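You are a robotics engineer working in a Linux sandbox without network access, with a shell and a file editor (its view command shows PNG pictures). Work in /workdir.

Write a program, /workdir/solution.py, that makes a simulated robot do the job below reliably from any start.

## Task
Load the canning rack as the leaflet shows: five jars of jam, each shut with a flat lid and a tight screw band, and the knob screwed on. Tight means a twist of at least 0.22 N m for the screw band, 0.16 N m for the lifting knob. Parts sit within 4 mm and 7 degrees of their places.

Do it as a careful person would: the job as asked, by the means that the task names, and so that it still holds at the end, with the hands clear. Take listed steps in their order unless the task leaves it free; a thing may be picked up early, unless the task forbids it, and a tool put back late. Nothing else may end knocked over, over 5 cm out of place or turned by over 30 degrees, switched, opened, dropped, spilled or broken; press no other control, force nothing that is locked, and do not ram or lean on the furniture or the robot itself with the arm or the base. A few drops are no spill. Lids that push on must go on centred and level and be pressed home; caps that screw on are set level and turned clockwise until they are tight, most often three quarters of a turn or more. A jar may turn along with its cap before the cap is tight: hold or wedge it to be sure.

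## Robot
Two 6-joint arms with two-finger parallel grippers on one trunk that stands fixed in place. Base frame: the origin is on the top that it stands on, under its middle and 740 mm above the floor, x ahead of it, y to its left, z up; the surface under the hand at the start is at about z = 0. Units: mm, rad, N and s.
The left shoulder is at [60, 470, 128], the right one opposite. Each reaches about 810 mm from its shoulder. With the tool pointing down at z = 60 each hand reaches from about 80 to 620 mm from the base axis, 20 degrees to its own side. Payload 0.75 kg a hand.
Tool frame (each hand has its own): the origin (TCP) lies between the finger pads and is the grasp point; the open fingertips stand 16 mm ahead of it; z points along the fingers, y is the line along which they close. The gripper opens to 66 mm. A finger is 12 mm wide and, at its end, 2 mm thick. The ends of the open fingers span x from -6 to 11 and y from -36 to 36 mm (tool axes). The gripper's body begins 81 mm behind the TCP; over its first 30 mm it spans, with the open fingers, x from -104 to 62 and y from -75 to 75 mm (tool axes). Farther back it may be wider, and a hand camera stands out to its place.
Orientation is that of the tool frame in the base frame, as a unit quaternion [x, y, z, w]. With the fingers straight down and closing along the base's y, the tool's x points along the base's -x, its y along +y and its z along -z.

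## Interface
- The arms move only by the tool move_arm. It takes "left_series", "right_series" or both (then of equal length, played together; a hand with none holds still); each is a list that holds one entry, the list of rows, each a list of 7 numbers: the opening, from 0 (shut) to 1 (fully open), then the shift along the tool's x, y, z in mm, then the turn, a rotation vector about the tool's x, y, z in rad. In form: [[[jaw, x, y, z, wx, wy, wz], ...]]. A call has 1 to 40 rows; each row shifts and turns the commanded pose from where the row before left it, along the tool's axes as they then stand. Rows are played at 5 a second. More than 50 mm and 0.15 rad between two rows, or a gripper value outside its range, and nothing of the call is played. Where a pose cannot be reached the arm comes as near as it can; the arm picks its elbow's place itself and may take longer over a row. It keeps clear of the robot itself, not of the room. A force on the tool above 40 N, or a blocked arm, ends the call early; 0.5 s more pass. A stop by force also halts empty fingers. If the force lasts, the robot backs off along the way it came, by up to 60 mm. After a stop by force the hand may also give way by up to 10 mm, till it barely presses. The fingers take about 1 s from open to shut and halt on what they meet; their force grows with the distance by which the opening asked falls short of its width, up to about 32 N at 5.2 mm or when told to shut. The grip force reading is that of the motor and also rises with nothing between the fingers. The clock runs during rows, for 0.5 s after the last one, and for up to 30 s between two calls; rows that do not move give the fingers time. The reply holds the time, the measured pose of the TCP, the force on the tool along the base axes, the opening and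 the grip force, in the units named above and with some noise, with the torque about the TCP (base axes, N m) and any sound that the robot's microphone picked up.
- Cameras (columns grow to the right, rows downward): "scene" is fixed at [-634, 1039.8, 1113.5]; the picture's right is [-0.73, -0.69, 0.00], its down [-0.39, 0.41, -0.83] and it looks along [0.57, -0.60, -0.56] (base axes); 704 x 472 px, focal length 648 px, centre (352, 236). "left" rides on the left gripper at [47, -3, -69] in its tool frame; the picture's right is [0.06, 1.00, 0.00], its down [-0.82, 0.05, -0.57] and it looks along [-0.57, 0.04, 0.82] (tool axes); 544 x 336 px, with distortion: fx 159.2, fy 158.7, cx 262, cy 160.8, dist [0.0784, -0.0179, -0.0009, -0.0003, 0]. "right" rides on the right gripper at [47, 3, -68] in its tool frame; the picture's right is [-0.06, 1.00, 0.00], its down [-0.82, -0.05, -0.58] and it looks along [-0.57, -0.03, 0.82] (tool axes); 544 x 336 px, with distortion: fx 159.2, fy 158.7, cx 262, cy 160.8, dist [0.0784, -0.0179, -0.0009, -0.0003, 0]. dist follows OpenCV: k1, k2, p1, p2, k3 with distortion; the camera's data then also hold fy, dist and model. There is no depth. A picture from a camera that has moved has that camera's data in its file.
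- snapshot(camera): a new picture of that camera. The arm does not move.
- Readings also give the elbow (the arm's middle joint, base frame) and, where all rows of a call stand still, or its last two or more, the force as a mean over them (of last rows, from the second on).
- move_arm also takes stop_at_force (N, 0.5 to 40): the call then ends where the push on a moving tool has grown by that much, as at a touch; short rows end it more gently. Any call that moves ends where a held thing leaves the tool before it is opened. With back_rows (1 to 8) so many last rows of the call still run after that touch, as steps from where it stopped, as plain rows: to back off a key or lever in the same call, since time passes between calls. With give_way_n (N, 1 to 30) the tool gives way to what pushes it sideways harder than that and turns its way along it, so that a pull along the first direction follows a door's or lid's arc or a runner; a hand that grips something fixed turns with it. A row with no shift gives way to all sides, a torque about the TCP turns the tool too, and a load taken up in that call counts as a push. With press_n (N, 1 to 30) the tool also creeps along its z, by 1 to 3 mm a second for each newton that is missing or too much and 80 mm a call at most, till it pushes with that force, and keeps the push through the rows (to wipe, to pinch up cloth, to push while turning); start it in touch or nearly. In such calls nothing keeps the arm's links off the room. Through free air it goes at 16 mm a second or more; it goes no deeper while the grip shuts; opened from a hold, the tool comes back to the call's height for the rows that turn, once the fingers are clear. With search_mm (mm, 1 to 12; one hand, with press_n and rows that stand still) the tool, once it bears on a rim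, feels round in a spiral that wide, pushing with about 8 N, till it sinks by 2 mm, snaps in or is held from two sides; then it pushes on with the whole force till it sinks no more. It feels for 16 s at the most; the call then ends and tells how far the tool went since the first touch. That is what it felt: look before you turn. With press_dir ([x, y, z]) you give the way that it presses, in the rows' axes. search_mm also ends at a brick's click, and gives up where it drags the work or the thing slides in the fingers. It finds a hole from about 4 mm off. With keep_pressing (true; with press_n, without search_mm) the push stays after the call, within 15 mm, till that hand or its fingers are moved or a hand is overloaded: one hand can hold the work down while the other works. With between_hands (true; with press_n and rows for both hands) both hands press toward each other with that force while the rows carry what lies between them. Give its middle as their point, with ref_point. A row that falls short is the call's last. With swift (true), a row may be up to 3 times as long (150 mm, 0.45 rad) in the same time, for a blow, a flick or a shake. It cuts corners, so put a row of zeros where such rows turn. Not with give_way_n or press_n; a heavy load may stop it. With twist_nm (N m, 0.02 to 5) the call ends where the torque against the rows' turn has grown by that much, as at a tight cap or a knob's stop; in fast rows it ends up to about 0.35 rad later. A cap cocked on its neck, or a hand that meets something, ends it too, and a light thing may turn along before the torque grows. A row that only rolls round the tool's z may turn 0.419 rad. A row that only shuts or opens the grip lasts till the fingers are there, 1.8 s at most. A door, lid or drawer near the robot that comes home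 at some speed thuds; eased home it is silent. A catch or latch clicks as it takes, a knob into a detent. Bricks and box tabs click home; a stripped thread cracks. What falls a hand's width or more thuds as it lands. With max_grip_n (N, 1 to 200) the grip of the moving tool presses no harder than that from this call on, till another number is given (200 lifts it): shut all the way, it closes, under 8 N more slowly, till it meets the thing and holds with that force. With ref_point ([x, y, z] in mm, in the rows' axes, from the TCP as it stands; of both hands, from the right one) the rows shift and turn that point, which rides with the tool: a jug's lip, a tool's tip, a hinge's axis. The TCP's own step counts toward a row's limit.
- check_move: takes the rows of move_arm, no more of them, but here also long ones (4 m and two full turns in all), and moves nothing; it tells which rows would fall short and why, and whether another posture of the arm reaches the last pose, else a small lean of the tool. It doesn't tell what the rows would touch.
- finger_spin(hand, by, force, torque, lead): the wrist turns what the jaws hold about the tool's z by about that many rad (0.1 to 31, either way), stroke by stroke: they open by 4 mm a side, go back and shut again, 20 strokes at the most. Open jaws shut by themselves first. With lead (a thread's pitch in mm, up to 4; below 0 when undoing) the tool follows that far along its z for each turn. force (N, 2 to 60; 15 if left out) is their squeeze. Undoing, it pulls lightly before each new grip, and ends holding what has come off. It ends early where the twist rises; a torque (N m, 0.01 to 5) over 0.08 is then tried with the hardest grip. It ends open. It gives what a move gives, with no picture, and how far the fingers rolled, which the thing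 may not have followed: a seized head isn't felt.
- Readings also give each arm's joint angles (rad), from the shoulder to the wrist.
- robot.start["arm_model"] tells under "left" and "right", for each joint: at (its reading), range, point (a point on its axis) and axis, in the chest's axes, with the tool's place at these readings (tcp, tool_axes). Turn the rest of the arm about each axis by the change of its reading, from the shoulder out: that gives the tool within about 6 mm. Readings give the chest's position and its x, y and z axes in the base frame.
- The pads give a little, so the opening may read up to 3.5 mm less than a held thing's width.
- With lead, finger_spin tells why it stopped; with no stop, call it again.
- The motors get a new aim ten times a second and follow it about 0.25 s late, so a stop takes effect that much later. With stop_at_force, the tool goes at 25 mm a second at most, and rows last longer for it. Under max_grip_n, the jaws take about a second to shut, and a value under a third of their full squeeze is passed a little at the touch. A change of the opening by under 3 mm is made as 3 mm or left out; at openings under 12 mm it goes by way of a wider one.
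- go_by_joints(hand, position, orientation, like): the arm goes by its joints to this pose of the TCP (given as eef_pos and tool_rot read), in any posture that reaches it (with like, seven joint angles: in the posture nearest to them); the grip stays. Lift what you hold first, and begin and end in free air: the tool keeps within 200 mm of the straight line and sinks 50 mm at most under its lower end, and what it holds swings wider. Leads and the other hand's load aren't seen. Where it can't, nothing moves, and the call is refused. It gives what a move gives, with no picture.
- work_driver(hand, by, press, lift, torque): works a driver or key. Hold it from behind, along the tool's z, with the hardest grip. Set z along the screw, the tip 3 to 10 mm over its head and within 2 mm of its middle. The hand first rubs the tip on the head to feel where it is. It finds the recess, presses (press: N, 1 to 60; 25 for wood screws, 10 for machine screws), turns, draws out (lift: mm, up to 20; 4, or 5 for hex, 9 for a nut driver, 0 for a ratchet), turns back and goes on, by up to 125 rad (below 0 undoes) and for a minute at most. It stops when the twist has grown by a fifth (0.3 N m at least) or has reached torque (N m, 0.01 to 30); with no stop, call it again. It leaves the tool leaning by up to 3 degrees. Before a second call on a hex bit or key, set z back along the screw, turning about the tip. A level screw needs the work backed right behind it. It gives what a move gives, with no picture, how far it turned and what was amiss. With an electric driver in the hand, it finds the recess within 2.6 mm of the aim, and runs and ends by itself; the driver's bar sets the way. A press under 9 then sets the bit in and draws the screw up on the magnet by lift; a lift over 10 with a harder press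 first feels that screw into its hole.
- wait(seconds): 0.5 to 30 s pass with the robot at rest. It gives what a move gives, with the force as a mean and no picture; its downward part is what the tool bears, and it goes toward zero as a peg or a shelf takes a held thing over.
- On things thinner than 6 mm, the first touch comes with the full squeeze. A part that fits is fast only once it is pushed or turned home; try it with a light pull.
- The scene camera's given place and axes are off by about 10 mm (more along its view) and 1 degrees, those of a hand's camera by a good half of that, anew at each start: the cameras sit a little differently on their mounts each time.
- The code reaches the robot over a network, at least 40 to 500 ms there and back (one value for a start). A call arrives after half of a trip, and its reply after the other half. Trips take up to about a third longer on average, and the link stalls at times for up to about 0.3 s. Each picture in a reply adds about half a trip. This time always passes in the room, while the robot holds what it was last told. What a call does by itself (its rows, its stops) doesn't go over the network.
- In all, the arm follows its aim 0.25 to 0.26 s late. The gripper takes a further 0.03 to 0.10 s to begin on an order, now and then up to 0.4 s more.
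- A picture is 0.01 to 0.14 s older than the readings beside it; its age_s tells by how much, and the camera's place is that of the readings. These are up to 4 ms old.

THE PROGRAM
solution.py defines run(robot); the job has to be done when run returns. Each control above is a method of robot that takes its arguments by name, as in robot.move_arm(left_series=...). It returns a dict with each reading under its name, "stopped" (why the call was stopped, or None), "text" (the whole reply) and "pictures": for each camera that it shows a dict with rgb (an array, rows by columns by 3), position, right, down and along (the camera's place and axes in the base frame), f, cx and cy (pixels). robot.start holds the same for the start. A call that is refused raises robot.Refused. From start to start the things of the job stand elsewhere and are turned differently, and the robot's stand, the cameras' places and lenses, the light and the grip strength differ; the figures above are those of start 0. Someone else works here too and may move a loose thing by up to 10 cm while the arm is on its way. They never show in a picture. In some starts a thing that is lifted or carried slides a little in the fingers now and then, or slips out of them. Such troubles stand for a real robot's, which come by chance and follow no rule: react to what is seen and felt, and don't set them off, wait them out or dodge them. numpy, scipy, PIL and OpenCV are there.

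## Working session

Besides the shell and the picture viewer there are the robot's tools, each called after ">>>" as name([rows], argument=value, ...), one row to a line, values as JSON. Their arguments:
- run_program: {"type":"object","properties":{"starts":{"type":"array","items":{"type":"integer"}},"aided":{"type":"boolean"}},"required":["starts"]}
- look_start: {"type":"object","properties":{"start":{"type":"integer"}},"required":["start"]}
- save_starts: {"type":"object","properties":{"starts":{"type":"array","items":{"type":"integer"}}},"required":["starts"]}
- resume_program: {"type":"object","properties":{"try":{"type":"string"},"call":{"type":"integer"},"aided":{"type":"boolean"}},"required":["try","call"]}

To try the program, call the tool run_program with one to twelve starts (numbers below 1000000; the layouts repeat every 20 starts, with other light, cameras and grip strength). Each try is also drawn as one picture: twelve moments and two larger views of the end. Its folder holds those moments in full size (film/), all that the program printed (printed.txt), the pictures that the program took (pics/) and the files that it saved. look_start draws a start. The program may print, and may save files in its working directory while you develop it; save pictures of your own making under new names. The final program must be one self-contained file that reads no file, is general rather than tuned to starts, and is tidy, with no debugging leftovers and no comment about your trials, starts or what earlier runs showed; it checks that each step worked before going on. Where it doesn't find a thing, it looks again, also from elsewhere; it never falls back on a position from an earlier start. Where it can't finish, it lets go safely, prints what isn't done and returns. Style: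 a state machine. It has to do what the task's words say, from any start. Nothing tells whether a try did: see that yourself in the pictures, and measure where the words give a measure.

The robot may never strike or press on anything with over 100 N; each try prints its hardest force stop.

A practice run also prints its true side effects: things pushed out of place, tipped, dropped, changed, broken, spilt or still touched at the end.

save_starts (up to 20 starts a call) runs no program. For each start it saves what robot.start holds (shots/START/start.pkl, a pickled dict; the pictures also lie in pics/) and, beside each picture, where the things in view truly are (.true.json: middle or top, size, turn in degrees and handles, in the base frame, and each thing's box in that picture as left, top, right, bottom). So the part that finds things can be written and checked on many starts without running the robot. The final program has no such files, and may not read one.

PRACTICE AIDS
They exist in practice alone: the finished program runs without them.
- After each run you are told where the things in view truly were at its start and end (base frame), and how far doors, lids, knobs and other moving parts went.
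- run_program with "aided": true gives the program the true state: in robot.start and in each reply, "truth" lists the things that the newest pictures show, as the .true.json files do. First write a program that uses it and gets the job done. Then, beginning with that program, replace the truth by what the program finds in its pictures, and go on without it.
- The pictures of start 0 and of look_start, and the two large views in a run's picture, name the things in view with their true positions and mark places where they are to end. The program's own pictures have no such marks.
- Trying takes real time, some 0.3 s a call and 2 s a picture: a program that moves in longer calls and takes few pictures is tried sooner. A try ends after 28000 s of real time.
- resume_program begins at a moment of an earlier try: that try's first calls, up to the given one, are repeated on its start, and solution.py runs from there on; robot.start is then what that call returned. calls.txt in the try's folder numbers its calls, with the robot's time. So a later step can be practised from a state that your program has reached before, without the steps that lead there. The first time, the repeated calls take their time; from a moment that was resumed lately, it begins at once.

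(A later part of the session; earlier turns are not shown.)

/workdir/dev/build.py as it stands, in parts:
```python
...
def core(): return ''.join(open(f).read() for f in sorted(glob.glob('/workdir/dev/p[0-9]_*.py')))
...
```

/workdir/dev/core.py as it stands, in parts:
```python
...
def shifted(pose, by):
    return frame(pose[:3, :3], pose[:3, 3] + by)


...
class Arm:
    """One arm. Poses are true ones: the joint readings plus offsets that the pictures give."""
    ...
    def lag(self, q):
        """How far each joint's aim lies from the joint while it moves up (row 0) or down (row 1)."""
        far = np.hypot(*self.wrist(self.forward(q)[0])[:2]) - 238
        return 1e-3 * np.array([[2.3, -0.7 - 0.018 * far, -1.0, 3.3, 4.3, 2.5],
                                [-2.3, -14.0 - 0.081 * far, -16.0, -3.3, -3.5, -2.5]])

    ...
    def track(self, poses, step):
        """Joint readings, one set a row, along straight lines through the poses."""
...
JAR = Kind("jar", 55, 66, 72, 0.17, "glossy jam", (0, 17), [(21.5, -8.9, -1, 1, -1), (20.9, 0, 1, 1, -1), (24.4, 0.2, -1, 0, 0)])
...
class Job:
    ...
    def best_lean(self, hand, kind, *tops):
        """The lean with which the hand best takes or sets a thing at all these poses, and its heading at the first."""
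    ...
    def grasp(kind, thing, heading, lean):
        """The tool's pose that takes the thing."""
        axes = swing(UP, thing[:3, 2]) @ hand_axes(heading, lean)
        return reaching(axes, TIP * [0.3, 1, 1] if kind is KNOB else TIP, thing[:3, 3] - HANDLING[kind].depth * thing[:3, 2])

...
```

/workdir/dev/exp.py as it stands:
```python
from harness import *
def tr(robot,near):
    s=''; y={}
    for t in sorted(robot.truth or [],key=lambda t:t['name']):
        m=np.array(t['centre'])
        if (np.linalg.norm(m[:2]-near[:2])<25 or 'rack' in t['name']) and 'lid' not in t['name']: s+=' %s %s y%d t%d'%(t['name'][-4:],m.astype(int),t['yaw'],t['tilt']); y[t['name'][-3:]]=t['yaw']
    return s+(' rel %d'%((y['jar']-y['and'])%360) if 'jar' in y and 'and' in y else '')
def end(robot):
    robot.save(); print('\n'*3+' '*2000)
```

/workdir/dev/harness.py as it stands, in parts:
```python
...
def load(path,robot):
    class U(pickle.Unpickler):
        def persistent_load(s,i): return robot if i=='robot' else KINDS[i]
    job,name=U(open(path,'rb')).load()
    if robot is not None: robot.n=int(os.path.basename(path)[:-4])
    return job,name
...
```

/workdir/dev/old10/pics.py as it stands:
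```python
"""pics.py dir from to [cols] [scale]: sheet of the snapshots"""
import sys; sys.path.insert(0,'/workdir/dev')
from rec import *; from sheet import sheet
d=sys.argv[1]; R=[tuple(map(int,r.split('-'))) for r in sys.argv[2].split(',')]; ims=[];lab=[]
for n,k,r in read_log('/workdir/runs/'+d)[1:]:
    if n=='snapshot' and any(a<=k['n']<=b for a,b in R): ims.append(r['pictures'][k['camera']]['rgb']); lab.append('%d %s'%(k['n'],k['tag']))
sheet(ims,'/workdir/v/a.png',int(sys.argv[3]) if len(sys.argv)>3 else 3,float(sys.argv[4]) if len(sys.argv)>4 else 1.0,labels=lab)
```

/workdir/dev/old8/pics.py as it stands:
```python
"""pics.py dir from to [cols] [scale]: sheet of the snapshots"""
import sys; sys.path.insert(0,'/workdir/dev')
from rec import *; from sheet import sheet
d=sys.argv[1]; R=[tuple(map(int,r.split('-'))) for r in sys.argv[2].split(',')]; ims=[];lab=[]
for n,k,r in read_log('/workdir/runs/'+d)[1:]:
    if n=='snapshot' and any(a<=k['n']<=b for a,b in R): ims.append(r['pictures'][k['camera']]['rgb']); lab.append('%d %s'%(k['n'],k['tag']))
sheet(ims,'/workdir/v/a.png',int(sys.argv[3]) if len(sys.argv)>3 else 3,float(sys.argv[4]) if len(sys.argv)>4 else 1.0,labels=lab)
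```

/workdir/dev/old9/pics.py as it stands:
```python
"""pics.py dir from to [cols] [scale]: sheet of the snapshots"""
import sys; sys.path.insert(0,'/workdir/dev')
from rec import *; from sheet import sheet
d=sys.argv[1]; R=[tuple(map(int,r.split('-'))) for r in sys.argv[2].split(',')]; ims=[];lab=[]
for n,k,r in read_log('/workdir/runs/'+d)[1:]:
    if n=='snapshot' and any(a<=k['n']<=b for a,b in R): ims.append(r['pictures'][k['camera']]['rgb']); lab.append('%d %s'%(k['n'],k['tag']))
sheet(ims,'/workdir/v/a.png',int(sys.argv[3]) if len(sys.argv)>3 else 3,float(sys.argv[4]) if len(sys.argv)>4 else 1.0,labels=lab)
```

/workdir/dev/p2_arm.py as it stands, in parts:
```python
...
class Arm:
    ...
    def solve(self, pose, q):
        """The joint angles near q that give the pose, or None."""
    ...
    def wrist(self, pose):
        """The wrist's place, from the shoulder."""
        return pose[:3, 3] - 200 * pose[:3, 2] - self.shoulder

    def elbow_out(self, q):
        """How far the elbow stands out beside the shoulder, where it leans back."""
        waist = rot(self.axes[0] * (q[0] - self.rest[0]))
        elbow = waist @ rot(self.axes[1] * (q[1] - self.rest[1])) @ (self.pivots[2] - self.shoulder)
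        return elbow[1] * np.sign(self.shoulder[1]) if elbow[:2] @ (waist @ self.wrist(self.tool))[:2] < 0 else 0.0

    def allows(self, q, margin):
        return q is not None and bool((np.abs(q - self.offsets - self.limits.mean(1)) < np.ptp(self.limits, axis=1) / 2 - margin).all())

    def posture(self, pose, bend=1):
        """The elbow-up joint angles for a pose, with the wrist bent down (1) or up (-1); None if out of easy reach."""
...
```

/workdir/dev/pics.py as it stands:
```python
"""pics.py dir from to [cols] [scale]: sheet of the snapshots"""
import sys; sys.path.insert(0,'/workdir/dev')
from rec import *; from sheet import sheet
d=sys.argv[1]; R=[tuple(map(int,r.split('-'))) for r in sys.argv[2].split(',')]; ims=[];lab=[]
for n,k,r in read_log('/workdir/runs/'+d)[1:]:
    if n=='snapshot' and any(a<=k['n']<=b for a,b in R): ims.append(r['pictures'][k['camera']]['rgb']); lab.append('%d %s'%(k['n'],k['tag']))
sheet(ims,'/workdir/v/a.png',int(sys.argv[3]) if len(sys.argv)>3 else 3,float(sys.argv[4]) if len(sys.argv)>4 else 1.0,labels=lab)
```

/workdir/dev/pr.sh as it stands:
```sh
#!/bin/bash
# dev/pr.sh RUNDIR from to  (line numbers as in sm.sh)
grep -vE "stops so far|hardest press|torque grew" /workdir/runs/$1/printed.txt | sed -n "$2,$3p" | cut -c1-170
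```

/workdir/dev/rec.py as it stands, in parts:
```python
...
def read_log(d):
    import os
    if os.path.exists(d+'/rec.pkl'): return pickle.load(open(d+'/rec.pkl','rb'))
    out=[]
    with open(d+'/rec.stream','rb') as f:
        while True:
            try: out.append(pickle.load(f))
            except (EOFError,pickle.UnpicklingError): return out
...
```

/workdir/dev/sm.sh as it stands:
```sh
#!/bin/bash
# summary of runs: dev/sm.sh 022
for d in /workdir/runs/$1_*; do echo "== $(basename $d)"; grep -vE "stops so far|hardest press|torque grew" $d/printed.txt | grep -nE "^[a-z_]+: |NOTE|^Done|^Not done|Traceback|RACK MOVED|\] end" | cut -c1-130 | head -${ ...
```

```bash
cd /workdir/dev; cat rec.py | head -50; cat > /tmp/t1.py <<'E'
from harness import *
job,name=load('/workdir/runs/029_start187/ck/147.pkl',None)
h=job.right; print(h.pose[:3,3],h.pose[:3,2],h.q+h.offsets,h.elbow_out(h.q+h.offsets), h.shoulder)
job0,_=load('/workdir/runs/029_start187/ck/143.pkl',None)
lean,heading=job0.best_lean(job0.right,JAR,job0.thing,job0.seat); print(lean,heading)
for th in (job0.thing,job.thing):
    pose=job.grasp(JAR,th,heading,lean); ax=th[:3,2]
    for up in (0,10,20,38,50):
        p=shifted(pose,up*ax); q=h.solve(p,h.q+h.offsets)
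        print(up,p[:3,3],h.wrist(p),None if q is None else (q,h.elbow_out(q),h.allows(q,0)), h.posture(p) is not None)
print(h.limits)
E
python3 /tmp/t1.py 2>&1 | tail -30 || true; cp /tmp/t1.py t1.py; python3 t1.py
```

```text
import pickle, zlib, numpy as np
class Recorder:
    """wraps the robot; logs calls to rec.stream, one pickle each"""
    def __init__(s,robot,keep_truth=True):
        s._r=robot; s.start=robot.start; s.Refused=robot.Refused; s.tag=None; s.truth=robot.start.get('truth'); s.n=0
        s.f=open('rec.stream','wb'); pickle.dump(('start',{},robot.start),s.f)
    def __getattr__(s,name):
        f=getattr(s._r,name)
        def g(**k):
            r=f(**k); s.n+=1; pickle.dump((name,dict(k,tag=s.tag,n=s.n),r),s.f); s.f.flush()
            for l in r.get('text','').splitlines():
                if not l.startswith(('left','right','chest','time','taken','stops so far','hardest press')): print('    NOTE',s.n,l[:150])
            if r.get('truth') is not None: s.truth=r['truth']
            return r
        return g
    def save(s): s.f.flush()
def read_log(d):
    import os
    if os.path.exists(d+'/rec.pkl'): return pickle.load(open(d+'/rec.pkl','rb'))
    out=[]
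    with open(d+'/rec.stream','rb') as f:
        while True:
            try: out.append(pickle.load(f))
            except (EOFError,pickle.UnpicklingError): return out
def shots(path):
    """[(tag, side, picture, last move reply, truth)]"""
    log=pickle.load(open(path,'rb')); last=log[0][2]; out=[]
    for n,k,r in log[1:]:
        if n=='snapshot': out.append((k['tag'],k['camera'],r['pictures'][k['camera']],last,r.get('truth')))
        elif 'time' in r: last=r
    return log[0][2],out
Traceback (most recent call last):
  File "/tmp/t1.py", line 1, in <module>
    from harness import *
ModuleNotFoundError: No module named 'harness'
[ 179.41 -367.03  113.95] [-0.2  -0.26 -0.95] [ 0.77 -0.36  2.37 -0.05  1.46  0.69] 34.98913529437745 [  59.9 -470.   128.2]
-0.16 0.08033409231604116
0 [ 192.51 -366.01   57.82] [159.51  97.27 127.69] (array([ 0.55, -0.39,  2.57,  0.11,  1.06,  0.4 ]), np.float64(30.448097111539433), True) True
10 [ 192.27 -366.48   67.81] [159.27  96.8  137.67] (array([ 0.55, -0.42,  2.55,  0.11,  1.11,  0.41]), np.float64(34.68625387336134), True) True
20 [ 192.02 -366.95   77.79] [159.02  96.33 147.66] (array([ 0.54, -0.44,  2.53,  0.11,  1.15,  0.41]), np.float64(38.524704616985915), True) True
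38 [ 191.58 -367.79   95.77] [158.58  95.48 165.64] (array([ 0.54, -0.48,  2.49,  0.1 ,  1.23,  0.42]), np.float64(44.47890599836712), True) True
50 [ 191.29 -368.35  107.75] [158.28  94.92 177.62] (array([ 0.54, -0.5 ,  2.47,  0.1 ,  1.28,  0.42]), np.float64(47.810157819948294), True) False
0 [ 194.42 -366.7    57.47] [109.8  109.59 127.64] (array([ 0.78, -0.52,  2.66, -0.14,  0.94,  0.78]), np.float64(68.48136682700842), True) False
10 [ 191.63 -366.52   67.07] [107.   109.78 137.24] (array([ 0.8 , -0.55,  2.65, -0.13,  0.99,  0.79]), np.float64(76.42641806587143), True) False
20 [ 188.83 -366.33   76.67] [104.2  109.96 146.84] (array([ 0.81, -0.58,  2.63, -0.13,  1.04,  0.8 ]), np.float64(83.92212071987277), True) False
38 [ 183.79 -366.     93.95] [ 99.17 110.29 164.12] (array([ 0.84, -0.63,  2.59, -0.12,  1.13,  0.81]), np.float64(96.28080202198032), True) False
50 [ 180.44 -365.78  105.47] [ 95.81 110.52 175.64] (array([ 0.86, -0.66,  2.56, -0.12,  1.18,  0.82]), np.float64(103.72622015464142), True) False
[[-3.05  3.05]
 [-1.82  1.22]
 [ 0.03  3.11]
 [-3.05  3.05]
 [-1.83  2.2 ]
 [-3.05  3.05]]
```

```bash
cd /workdir; ls shots | tr '\n' ' '; python3 - <<'E'
import json,glob
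for s in range(20):
    out=set()
    for f in glob.glob(f'/workdir/shots/{s}/**/*.true.json',recursive=True):
        j=json.load(open(f))
        j=j if isinstance(j,list) else j.get('things',j)
        for t in j:
            if t.get('tilt',0)>3: out.add((t['name'],tuple(t.get('centre',t.get('middle',[]))),t['tilt']))
    print(s,out)
E
```

```text
0 1 10 11 12 13 14 15 16 17 18 19 2 3 4 5 6 7 8 9 0 {('screw band', (510.0, 205.0, 13.0), 13), ('screw band', (461.0, 401.0, 13.0), 12)}
1 set()
2 {('canning jar', (400.0, -388.0, 39.0), 19)}
3 {('screw band', (396.0, 439.0, 14.0), 14)}
4 {('screw band', (318.0, 451.0, 14.0), 13), ('canning jar', (186.0, -191.0, 39.0), 18), ('screw band', (225.0, 447.0, 14.0), 13), ('canning jar', (258.0, -348.0, 38.0), 15)}
5 {('screw band', (513.0, 314.0, 13.0), 12), ('canning jar', (228.0, -376.0, 37.0), 13)}
6 set()
7 {('screw band', (337.0, 390.0, 15.0), 16), ('canning jar', (199.0, -365.0, 38.0), 15), ('screw band', (218.0, 394.0, 12.0), 10)}
8 {('screw band', (303.0, 397.0, 14.0), 14), ('screw band', (508.0, 291.0, 14.0), 13), ('canning jar', (246.0, -397.0, 39.0), 18), ('screw band', (400.0, 399.0, 14.0), 13)}
9 {('screw band', (237.0, 399.0, 12.0), 9), ('screw band', (482.0, 369.0, 14.0), 15)}
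10 {('screw band', (442.0, 392.0, 15.0), 15), ('screw band', (509.0, 212.0, 13.0), 13)}
11 {('canning jar', (333.0, -353.0, 39.0), 21)}
12 set()
13 {('screw band', (435.0, 404.0, 14.0), 15), ('canning jar', (243.0, -384.0, 38.0), 17)}
14 {('screw band', (362.0, 386.0, 14.0), 15), ('canning jar', (116.0, -250.0, 37.0), 12)}
15 {('canning jar', (446.0, -345.0, 37.0), 12), ('canning jar', (344.0, -336.0, 39.0), 20), ('canning jar', (235.0, -346.0, 37.0), 12)}
16 {('canning jar', (445.0, -346.0, 37.0), 13), ('screw band', (345.0, 440.0, 15.0), 15)}
17 {('canning jar', (242.0, -343.0, 38.0), 16), ('screw band', (267.0, 444.0, 13.0), 11)}
18 {('screw band', (464.0, 251.0, 13.0), 12)}
19 {('screw band', (450.0, 234.0, 15.0), 17)}
```

```bash
cd /workdir; cp -r dev/p*.py /tmp/; mkdir -p dev/old11; cp dev/p[1-6]*.py dev/old11/; grep -vE "stops so far|hardest press|torque grew" runs/029_start182/printed.txt | grep -n "sight_rims" ; dev/pr.sh 029_start182 118 235
```

```text
120:[180] sight_rims lid 4 t=329
    placed [ 201.1 -105.2   72.7] [-0.37 -0.57  0.67 -0.01  0.01] 0.93 1.00 jam 0.660
[179] plan jar 4 t=323
[180] sight_rims lid 4 t=329
    look jar [273.4 -64.   73. ] [ 0.28 -1.08  0.99 -0.02 -0.01] 0.98 0.99
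    look jar [254.4  17.1  72.8] [-0.53 -1.35  0.78 -0.01 -0.  ] 0.95 1.00
    look jar [172.6  22.3  73.4] [-0.16 -1.81  1.38 -0.01 -0.01] 0.90 1.00
    look jar [141.1 -51.8  74.3] [-0.25 -2.05  2.25 -0.02  0.  ] 0.92 0.97
    look jar [ 201.6 -105.8   74.1] [ 0.51 -0.67  2.12 -0.02 -0.01] 1.00 0.98
[199] plan lid 4 t=358
[199] find lid 4 t=358
    guess [307.41 180.36  24.06] [0.04 0.02 1.  ] 0.32 -0.8635021090172483
[204] pick lid 4 t=368
    near [308.1 180.8  20.7] [ 0.01 -0.01  1.  ] 0.93 1.00 0.32
      inch [-0.05  1.04  0.49]
      inch [-0.23  0.48  0.05]
      inch [ 0.13 -0.07  0.66]
    at [-0.14  0.18  0.65] [-0.01  0.01  0.01]
    held [-0.4 -0.1 11.7] [-0.26 -0.02 -0.96] 0.88 was [-0.8  0.  10.7] [-0.31 -0.02 -0.95] 49.0
[214] place lid 4 t=383
    carry [ 62.  53.  66.  98. 106. 106. 106. 106. 128.] 0.0
    held [-0.6  0.  12. ] [-0.26 -0.02 -0.96] 0.85 was [-0.4 -0.1 11.7] [-0.26 -0.02 -0.96] 49.0
    rack 34 [ 0.28 -1.99  1.84 -0.   -0.    0.  ]
      inch [-0.52  0.73 -3.44]
      inch [ 1.58 -0.6  -2.48]
      inch [-0.59  0.69 -1.71]
      down 1.5 [ 1.7  -2.33  4.87] [-0.5, 2.8, 2.2]
[223] inspect lid 4 t=403
    placed [ 205.3 -109.    78.7] [ 3.67 -3.17  2.06 -0.04 -0.01] 0.88 1.00 jam 0.004
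    badly [ 205.4 -108.9   78.6] [ 3.73 -3.12  1.99 -0.06 -0.  ] 0.86 1.00
[224] pick lid 4 t=403
    near [ 204.5 -109.8   77.5] [-0.03  0.04  1.  ] 0.81 0.72 0.32
      inch [-0.77 -0.8   0.83]
      inch [-0.11 -0.52  0.17]
      inch [-0.06 -0.66  1.45]
      inch [ 0.15  0.74 -1.28]
    at [-0.24 -2.14 -1.36] [-0.  0. -0.]
    held [4.2 1.1 9.1] [-0.23 -0.06 -0.97] 0.92 was [3.6 0.  8.2] [-0.32 -0.   -0.95] 51.4
[235] place lid 4 t=424
    carry [133. 135. 136.] 0.0
    held [4.7 0.1 9.5] [-0.24 -0.06 -0.97] 0.90 was [4.2 1.1 9.1] [-0.23 -0.06 -0.97] 48.7
    rack 23 [ 0.59 -2.21  2.03 -0.   -0.    0.01]
      inch [-0.63 -0.94  5.06]
      inch [-0.22 -1.29  5.84]
      inch [ 1.3   0.21 -4.86]
      down 1.5 [1.92 0.26 1.77] [-2.6, 13.8, 1.4]
[244] inspect lid 4 t=441
    placed [ 203.2 -101.2   76.5] [ 1.59  4.65 -0.13 -0.   -0.  ] 0.12 0.71 jam 0.263
    badly [ 215.4 -106.1   85.9] [13.8  -0.31  9.27 -0.13  0.31] 0.48 0.99
    placed [ 213.1 -103.7   77.4] [11.46  2.13  0.81  0.   -0.01] 0.31 0.87 jam 0.259
    badly [ 213.8 -102.4   89. ] [12.16  3.44 12.4  -0.09  0.4 ] 0.60 0.99
    placed [ 205.1 -102.1   76.9] [ 3.52  3.72  0.31  0.   -0.01] 0.33 0.59 jam 0.386
    badly [ 216.4 -105.6   79. ] [14.76  0.22  2.4  -0.09  0.14] 0.39 0.96
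    placed [ 215.5 -103.7   77.5] [13.88  2.12  0.88 -0.    0.  ] 0.36 0.97 jam 0.183
    badly [ 215.2 -100.9   87.9] [13.53  4.94 11.28 -0.22  0.42] 0.63 0.99
[255] plan lid 4 t=457
[255] find lid 4 t=457
    guess [311.26 100.34  22.1 ] [-0.01  0.    1.  ] 0.32 -0.9735218760291088
[257] pick lid 4 t=461
    near [311.6  98.6  21. ] [0.01 0.   1.  ] 0.81 1.00 0.32
      inch [-0.03  0.07  0.01]
    at [-1.11 -0.42 -0.62] [ 0.   -0.01 -0.02]
    held [ 0.3  0.1 10.4] [-0.32  0.01 -0.95] 0.76 was [ 0.3  0.  10.5] [-0.31  0.01 -0.95] 49.0
[265] place lid 4 t=474
    carry [ 65.  97. 106. 106. 106. 106. 127.] 0.0
    held [ 0.3  0.3 12. ] [-0.27  0.01 -0.96] 0.90 was [ 0.3  0.1 10.4] [-0.32  0.01 -0.95] 49.0
    rack 21 [ 0.45 -2.05  2.04 -0.    0.    0.  ]
      inch [ 1.44 -0.06  4.45]
      inch [ 1.25 -1.07  5.87]
    NOTE 271 stopped in row 4 (left hand): the held thing left the tool; the commanded pose is now the measured one
place: the left arm stopped on its way: stopped in row 4 (left hand): the held thing left the tool; the commanded pose is now the measured one
    TROUBLE
[271] recover lid 4 t=488
[275] inspect lid 4 t=494
    placed [205.2 -99.2  77.2] [ 3.58  6.66  0.55 -0.01 -0.01] 0.50 0.38 jam 0.578
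    badly [217.6 -99.   79.1] [16.01  6.85  2.53 -0.36 -0.09] 0.56 0.30
    placed [208.5 -95.4  76.7] [ 6.92 10.39  0.08 -0.01 -0.  ] 0.54 0.18 jam 0.436
    badly [217.7 -99.   76.4] [16.12  6.86 -0.24 -0.23  0.19] 0.60 0.16
    placed [205.6 -98.8  76.8] [ 4.03  6.99  0.23  0.   -0.  ] 0.30 0.23 jam 0.495
    badly [218.4 -99.8  74.5] [16.81  6.06 -2.11 -0.29 -0.07] 0.67 0.23
    placed [ 211.  -103.    77.5] [ 9.41  2.83  0.87 -0.    0.  ] 0.20 0.12 jam 0.401
    badly [214.3 -97.9  75.5] [12.73  7.92 -1.08 -0.13 -0.09] 0.58 0.11
[286] plan lid 4 t=512
[286] seek lid 4 t=512
    rack 55 [ 1.41 -1.08  1.36  0.    0.    0.  ]
    rack 0 None
[290] find lid 4 t=525
    guess [396.24 101.81  20.56] [-0.   -0.02  1.  ] 0.32 -0.8304483355726738
[292] pick lid 4 t=529
    near [395.3 102.   21.1] [0.02 0.01 1.  ] 0.73 1.00 0.32
      inch [-0.65 -0.44  0.52]
      inch [ 0.25  0.59 -0.11]
      inch [-0.5  -0.01 -0.44]
      inch [ 0.05  0.86 -0.2 ]
    at [ 0.21 -1.02  0.93] [-0.01 -0.   -0.  ]
    held [ 1.9 -0.  12.7] [-0.29 -0.   -0.96] 0.79 was [ 1.4  0.  11.6] [-0.32 -0.   -0.95] 49.0
[303] place lid 4 t=546
    carry [ 64.  52.  51.  76. 107. 107. 107. 118.] 0.0
    held [ 1.7  0.2 13.3] [-0.28  0.   -0.96] 0.92 was [ 1.9 -0.  12.7] [-0.29 -0.   -0.96] 49.0
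    rack 17 [ 0.55 -2.36  2.01 -0.    0.    0.  ]
      inch [1.78 0.55 3.53]
      inch [ 2.16 -1.67  4.84]
      inch [1.78 0.02 2.02]
    NOTE 310 stopped in row 3 (left hand): the held thing left the tool; the commanded pose is now the measured one
place: the left arm stopped on its way: stopped in row 3 (left hand): the held thing left the tool; the commanded pose is now the measured one
    TROUBLE
[310] recover lid 4 t=562
[314] inspect lid 4 t=569
    placed [205.2 -97.9  77.3] [ 3.57  7.9   0.66 -0.01 -0.01] 0.21 0.30 jam 0.525
    badly [ 218.6 -101.4   75.1] [17.    4.4  -1.54 -0.26 -0.08] 0.68 0.19
    placed [209.  -96.7  77.3] [ 7.37  9.08  0.7  -0.   -0.  ] 0.35 0.20 jam 0.448
    badly [ 218.9 -101.5   75.4] [17.27  4.35 -1.19 -0.24  0.14] 0.62 0.17
    placed [203.5 -98.5  77.1] [ 1.9   7.27  0.47 -0.01 -0.01] 0.21 0.57 jam 0.296
    badly [217.8 -98.2  78.1] [16.14  7.66  1.46 -0.18 -0.01] 0.49 0.80
    placed [ 211.1 -103.3   77.2] [ 9.45  2.53  0.61 -0.   -0.  ] 0.21 0.72 jam 0.122
    badly [211.7 -96.9  80.9] [10.06  8.96  4.27 -0.13 -0.4 ] 0.49 0.71
[325] plan lid 4 t=586
[325] seek lid 4 t=586
    rack 56 [ 1.32 -1.35  1.29 -0.   -0.    0.  ]
```

```bash
cd /workdir/dev; cat aims.py; python3 aims.py 029_start182 left 214-223 | cut -c1-200; python3 aims.py 029_start182 left 235-244 | cut -c1-200
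```

```text
"""dev: aims.py RUNDIR side a-b,c-d : commanded joint aims (from the rows) against the readings"""
from calib import *
d,side=sys.argv[1:3]; R=[tuple(map(int,r.split('-'))) for r in sys.argv[3].split(',')]
c,rack=cal(d); log=read_log('/workdir/runs/'+d); job=Job(Replayer(log))
for k,h in job.hands.items(): h.offsets,h.mount,h.cast=c[k]
h=job.hands[side]; aim=h.aim.copy(); cmd=h.forward(aim)[0]
for name,k,r in log[1:]:
    if 'time' not in r or name=='snapshot': continue
    q0=h.q.copy(); h.read(r); a0=aim
    if side+'_series' in k:
        for row in k[side+'_series'][0]:
            cmd=cmd@frame(rot(row[4:]),row[1:4]); a=h.solve(cmd,aim); aim=aim if a is None else a
        if r['stopped']: aim=h.q.copy(); cmd=h.forward(aim)[0]
    elif name=='go_by_joints' and k['hand']==side:
        cmd=frame(Rotation.from_quat(k['orientation']).as_matrix(),k['position']); aim=h.solve(cmd,h.q)
    else: continue
    if any(a<=k['n']<=b for a,b in R):
        f=lambda v:' '.join('%6.1f'%(1e3*x) for x in v)
        J=h.forward(h.q)[1]; tau=-(J[:3].T@np.array(r[side+'_contact_force'])/1000+J[3:].T@np.array(r[side+'_moment']))
        S=[1,2,4]
        print(k['n'],k['tag'][:5],'daim',f((aim-a0)[S]),'| dq',f((h.q-q0)[S]),'| lag',f((aim-h.q)[S]),'| tau/K',f((tau/STIFFNESS)[S]),'| rest',f((aim-h.q-tau/STIFFNESS)[S]),'| z %.1f r %.0f t %.1f'%(h.pose[2,3],np.linalg.norm(h.wrist(h.pose)),r['time']))
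215 place daim  664.7 -1290.1  681.7 | dq  650.0 -1280.6  670.0 | lag  -10.9  -19.4    7.8 | tau/K   -9.4  -22.7 -102.7 | rest   -1.5    3.2  110.5 | z 134.8 r 572 t 390.4
217 place daim  -40.6  141.3 -146.5 | dq  -10.6  127.8 -139.0 | lag  -40.9   -5.9    0.3 | tau/K    2.4   21.7  112.0 | rest  -43.3  -27.6 -111.7 | z 103.4 r 558 t 393.1
218 place daim   41.3    0.3   -5.3 | dq   15.6    0.1   -2.1 | lag  -15.2   -5.7   -2.8 | tau/K   -4.1  -16.5  -76.9 | rest  -11.1   10.9   74.0 | z 94.3 r 558 t 394.7
219 place daim    2.6   -0.1   -3.9 | dq    4.7   -4.2   -4.9 | lag  -17.3   -1.6   -1.9 | tau/K    2.4    0.7   -8.2 | rest  -19.7   -2.3    6.2 | z 93.2 r 558 t 396.1
220 place daim    1.3   -3.4   12.0 | dq    3.3   -6.7   15.3 | lag  -19.3    1.7   -5.3 | tau/K    3.9    4.3    7.3 | rest  -23.3   -2.5  -12.5 | z 92.8 r 559 t 397.6
221 place daim    6.9   -6.9  -11.5 | dq    3.5   -3.2  -13.8 | lag  -16.0   -1.9   -3.0 | tau/K    3.6   -0.5  -18.3 | rest  -19.6   -1.5   15.3 | z 92.6 r 560 t 399.0
222 place daim  -19.6   -9.5   -5.0 | dq    0.9  -13.9    3.6 | lag  -36.4    2.4  -11.5 | tau/K   -6.4   -4.6   -7.3 | rest  -30.0    7.0   -4.2 | z 96.8 r 561 t 401.0
223 place daim    9.1 -168.3  162.0 | dq   -7.0 -167.7  159.3 | lag  -20.3    1.9   -8.8 | tau/K   -9.5  -22.6 -108.0 | rest  -10.8   24.5   99.2 | z 151.7 r 578 t 402.9
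236 place daim   86.3 -160.2  157.0 | dq   48.4 -161.8  155.4 | lag  -19.4   -0.5   -5.6 | tau/K  -11.5  -24.6 -119.2 | rest   -7.8   24.0  113.7 | z 140.8 r 584 t 427.3
238 place daim  -49.8  175.8 -163.6 | dq  -27.4  178.2 -166.2 | lag  -41.7   -2.9   -2.9 | tau/K    4.7   23.5  120.6 | rest  -46.5  -26.5 -123.5 | z 103.1 r 567 t 430.0
239 place daim   42.8   -0.1   -7.5 | dq    1.3    3.9  -12.1 | lag   -0.3   -7.0    1.7 | tau/K   10.8   -6.0  -75.3 | rest  -11.1   -1.0   77.0 | z 101.6 r 566 t 431.6
240 place daim   10.1    0.1    8.0 | dq    6.9   -9.2    6.6 | lag    2.9    2.4    3.0 | tau/K   22.3    9.1  -29.2 | rest  -19.4   -6.7   32.2 | z 100.3 r 567 t 433.3
241 place daim   11.0   -3.3    4.0 | dq   25.6  -10.7   11.1 | lag  -11.6    9.7   -4.1 | tau/K   16.3   13.0   19.9 | rest  -27.9   -3.2  -24.0 | z 88.3 r 568 t 435.4
242 place daim    2.5  -10.6   -0.0 | dq    3.4   -6.4    5.7 | lag  -12.5    5.5   -9.9 | tau/K    1.6  -10.6  -68.5 | rest  -14.1   16.1   58.6 | z 88.2 r 569 t 436.8
243 place daim  -14.0  -13.1    2.6 | dq    0.5   -5.7   -4.4 | lag  -27.0   -1.8   -2.8 | tau/K    1.2    4.0   16.7 | rest  -28.2   -5.9  -19.5 | z 90.1 r 570 t 439.0
244 place daim   20.6 -203.2  185.9 | dq   10.3 -197.0  182.2 | lag  -16.7   -8.1    0.9 | tau/K  -10.2  -23.0 -117.6 | rest   -6.5   14.9  118.5 | z 143.6 r 587 t 441.1
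```

```bash
cd /workdir/dev; cat calib.py; cat > t1.py <<'E'
from calib import *
import core
d='029_start182'
log=read_log('/workdir/runs/'+d)
class R2:
    Refused=RuntimeError
    def __init__(s,log,n): s.log=log; s.n=n; s.start=log[0][2]
    def __getattr__(s,name):
        def g(**k):
            s.n+=1; nm,kk,r=s.log[s.n]; assert nm==name,(nm,name); return r
        return g
r=R2(log,214)
job,name=load('/workdir/runs/'+d+'/ck/214.pkl',r)
f=lambda v:' '.join('%6.1f'%(1e3*x) for x in v)
old=core.Arm.follow
def follow(self,track,free=True,settle=2):
    q0=self.q.copy(); a0=self.aim.copy()
    old(self,track,free,settle)
    print(r.n,'want',f(track[-1]-q0),'| got',f(self.q-q0),'| lag0',f(a0-q0),'| lag1',f(self.aim-self.q))
core.Arm.follow=follow
getattr(job,name)()
print(f(job.left.lag(job.left.q).ravel()))
E
python3 t1.py | cut -c1-220
```

```text
"""dev: replays the first states of a run without checkpoints, to get its calibration; gives calibrated views"""
from exp import *
from rec import read_log
import io,contextlib
class Replayer:
    Refused=RuntimeError
    def __init__(s,log): s.log=log; s.start=log[0][2]; s.i=0
    def __getattr__(s,name):
        def g(**k):
            s.i+=1; assert s.log[s.i][0]==name,(s.i,name,s.log[s.i][0]); return s.log[s.i][2]
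        return g
def cal(d):
    p='/workdir/runs/'+d+'/cal.pkl'
    if not os.path.exists(p):
        import glob
        cks=sorted(glob.glob('/workdir/runs/'+d+'/ck/*.pkl'),key=lambda f:int(f.split('/')[-1][:-4]))
        if cks: job,_=load(cks[-1],None)
        else:
            job=Job(Replayer(read_log('/workdir/runs/'+d))); s=job.fit_cameras
            with contextlib.redirect_stdout(io.StringIO()):
                while s!=job.plan: s=job.step(s)
        pickle.dump(({k:(h.offsets,h.mount,getattr(h,'cast',np.zeros(2))) for k,h in job.hands.items()},job.rack),open(p,'wb'))
    return pickle.load(open(p,'rb'))
def cviews(d,pred):
    c,rack=cal(d); log=read_log('/workdir/runs/'+d); job=Job(Replayer(log)); job.rack=rack; out=[]
    for k,h in job.hands.items(): h.offsets,h.mount,h.cast=c[k]
    for name,k,r in log[1:]:
        if name=='snapshot':
            if pred(k,r):
                h=job.hands[k['camera']]; v=View(r['pictures'][h.side],h.pose,h.mount,h.width,h.cast); v.raw=r['pictures'][h.side]['rgb']; v.n=k['n']; v.tag=k['tag']; v.truth=r.get('truth'); v.side=h.side; v.run=d; out.append(v)
        elif 'time' in r:
            for h in job.hands.values(): h.read(r)
    return job,out
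    carry [ 62.  53.  66.  98. 106. 106. 106. 106. 128.] 0.0
215 want  480.6  657.7 -1304.2  -31.5  685.0  211.9 | got  481.1  650.0 -1280.6  -30.4  670.0  211.6 | lag0    2.5  -20.4  -16.4   -3.0    2.2    2.5 | lag1    2.2   -4.9  -19.5   -3.5    6.6    2.5
    held [-0.6  0.  12. ] [-0.26 -0.02 -0.96] 0.85 was [-0.4 -0.1 11.7] [-0.26 -0.02 -0.96] 49.0
    rack 34 [ 0.28 -1.99  1.84 -0.   -0.    0.  ]
217 want   -0.5   -7.5  122.7   -2.9 -136.4    6.2 | got   -1.1  -10.6  127.8   -3.8 -139.0    3.1 | lag0    2.2   -4.9  -19.5   -3.5    6.6    2.5 | lag1   -2.2  -37.4   -1.8   -3.2   -3.1    3.0
218 want    0.0   10.1    0.0    2.4   -4.7    0.0 | got    0.9   15.6    0.1    1.4   -2.1    8.5 | lag0   -2.2  -37.4   -1.8   -3.2   -3.1    3.0 | lag1   -3.1   -6.9   -1.8    3.4   -3.9   -6.0
      inch [-0.52  0.73 -3.44]
219 want    0.0    1.8    0.0   -1.8   -4.4    0.0 | got   -2.4    4.7   -4.2   -1.7   -4.9   -4.1 | lag0   -3.1   -6.9   -1.8    3.4   -3.9   -6.0 | lag1    0.1   -6.5    2.3   -3.3   -3.4    1.6
      inch [ 1.58 -0.6  -2.48]
220 want    0.0    0.9    0.0    7.1    4.3    0.0 | got    0.0    3.3   -6.7    9.1   15.3    5.9 | lag0    0.1   -6.5    2.3   -3.3   -3.4    1.6 | lag1    0.0   -6.4    5.7    3.0    2.6   -4.3
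      inch [-0.59  0.69 -1.71]
221 want    0.0    6.4    0.0   -2.1   -5.5    0.0 | got   -0.3    3.5   -3.2   -7.0  -13.8    1.5 | lag0    0.0   -6.4    5.7    3.0    2.6   -4.3 | lag1    0.4   -3.2    2.2    1.5    4.8   -4.0
      down 1.5 [ 1.7  -2.33  4.87] [-0.5, 2.8, 2.2]
223 want    0.0   -5.6 -150.8    1.9  156.3   -6.2 | got    2.4   -7.0 -167.7    1.0  159.3   -0.0 | lag0   -0.0  -23.1    5.4    3.3   -3.2    0.2 | lag1   -2.7   -5.9  -13.5    3.4    3.9   -3.4
   2.3   -6.1   -1.0    3.3    4.3    2.5   -2.3  -38.2  -16.0   -3.3   -3.5   -2.5
```

```bash
cd /workdir; grep NOTE runs/029_start172/printed.txt | cut -c1-200 | sed 's/NOTE [0-9]*//' | sed 's/[-0-9.]\+/#/g' | sort | uniq -c | sort -rn | head; grep -m2 "head pan" runs/029_start172/printed.txt; cd dev; python3 - <<'E'
from rec import read_log
log=read_log('/workdir/runs/029_start182')
for n in (238,239,240,241,242):
    name,k,r=log[n]
    print(n,r['left_eef_pos'],r['left_contact_force'],r['left_moment'],r['left_elbow'],r['left_joint angles'],r['left_width'])
print(log[240][2]['text'])
E
```

```text
    379      head pan, tilt: [#, #]
      2      stopped in row # (left hand): the held thing left the tool; the commanded pose is now the measured one
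    NOTE 2 head pan, tilt: [-0.108, 0.988]
    NOTE 4 head pan, tilt: [-0.108, 0.988]
238 [200.4, -94.3, 103.0] [5.8, -23.2, 1.6] [0.25, 0.17, -0.01] [115.9, 235.0, 315.0] [1.339, 0.716, 0.0, 0.911, -0.033, 1.312, 0.19] 48.7
239 [201.1, -95.8, 101.4] [-5.0, 14.5, 5.7] [0.02, 0.1, 0.05] [116.1, 234.0, 315.1] [1.339, 0.717, 0.0, 0.915, -0.038, 1.3, 0.19] 48.7
240 [201.5, -96.2, 100.2] [-1.7, 6.2, 10.9] [0.22, 0.24, 0.0] [115.9, 233.0, 313.0] [1.339, 0.724, 0.0, 0.906, -0.038, 1.307, 0.19] 48.8
241 [203.1, -95.1, 88.5] [0.5, -2.2, 7.2] [-0.03, -0.03, 0.01] [117.1, 229.1, 307.0] [1.339, 0.749, 0.0, 0.895, -0.047, 1.318, 0.19] 45.1
242 [203.6, -95.0, 88.4] [-2.6, 13.8, 1.4] [-0.14, -0.18, 0.05] [118.1, 227.9, 306.1] [1.333, 0.752, 0.0, 0.888, -0.037, 1.323, 0.188] 45.1
time: 433.3
left_eef_pos: [201.5, -96.2, 100.2]
left_tool_rot: [0.542, 0.834, -0.057, 0.088]
left_contact_force: [-1.7, 6.2, 10.9]
left_mean force: [-1.96, 6.98, 9.42]
left_moment: [0.22, 0.24, 0.0]
left_width: 48.8
left_finger_force: 10.5
left_joint angles: [1.339, 0.724, 0.0, 0.906, -0.038, 1.307, 0.19]
left_elbow: [115.9, 233.0, 313.0]
right_eef_pos: [281.8, -372.9, 217.2]
right_tool_rot: [0.002, 1.0, -0.018, -0.01]
right_contact_force: [0.7, -0.1, 0.3]
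right_mean force: [0.05, -0.04, 0.02]
right_moment: [0.05, -0.04, 0.06]
right_width: 65.8
right_finger_force: 0.1
right_joint angles: [0.433, -0.363, 0.0, 1.976, -0.024, 1.562, 0.438]
right_elbow: [14.0, -491.0, 430.0]
left joints allow a turn about the tool's z of: [3.142, -2.793]
chest position: [-0.1, -0.1, 128.2]
chest axes: [[1.0, 0.0, 0.0001], [0.0, 1.0, 0.0], [-0.0001, 0.0, 1.0]]
```

```bash
cd /workdir; python3 dev/pics.py 029_start182 216-216,224-224,226-226,234-234,237-237,245-245 3 1.0
```

```text
(no output)
```

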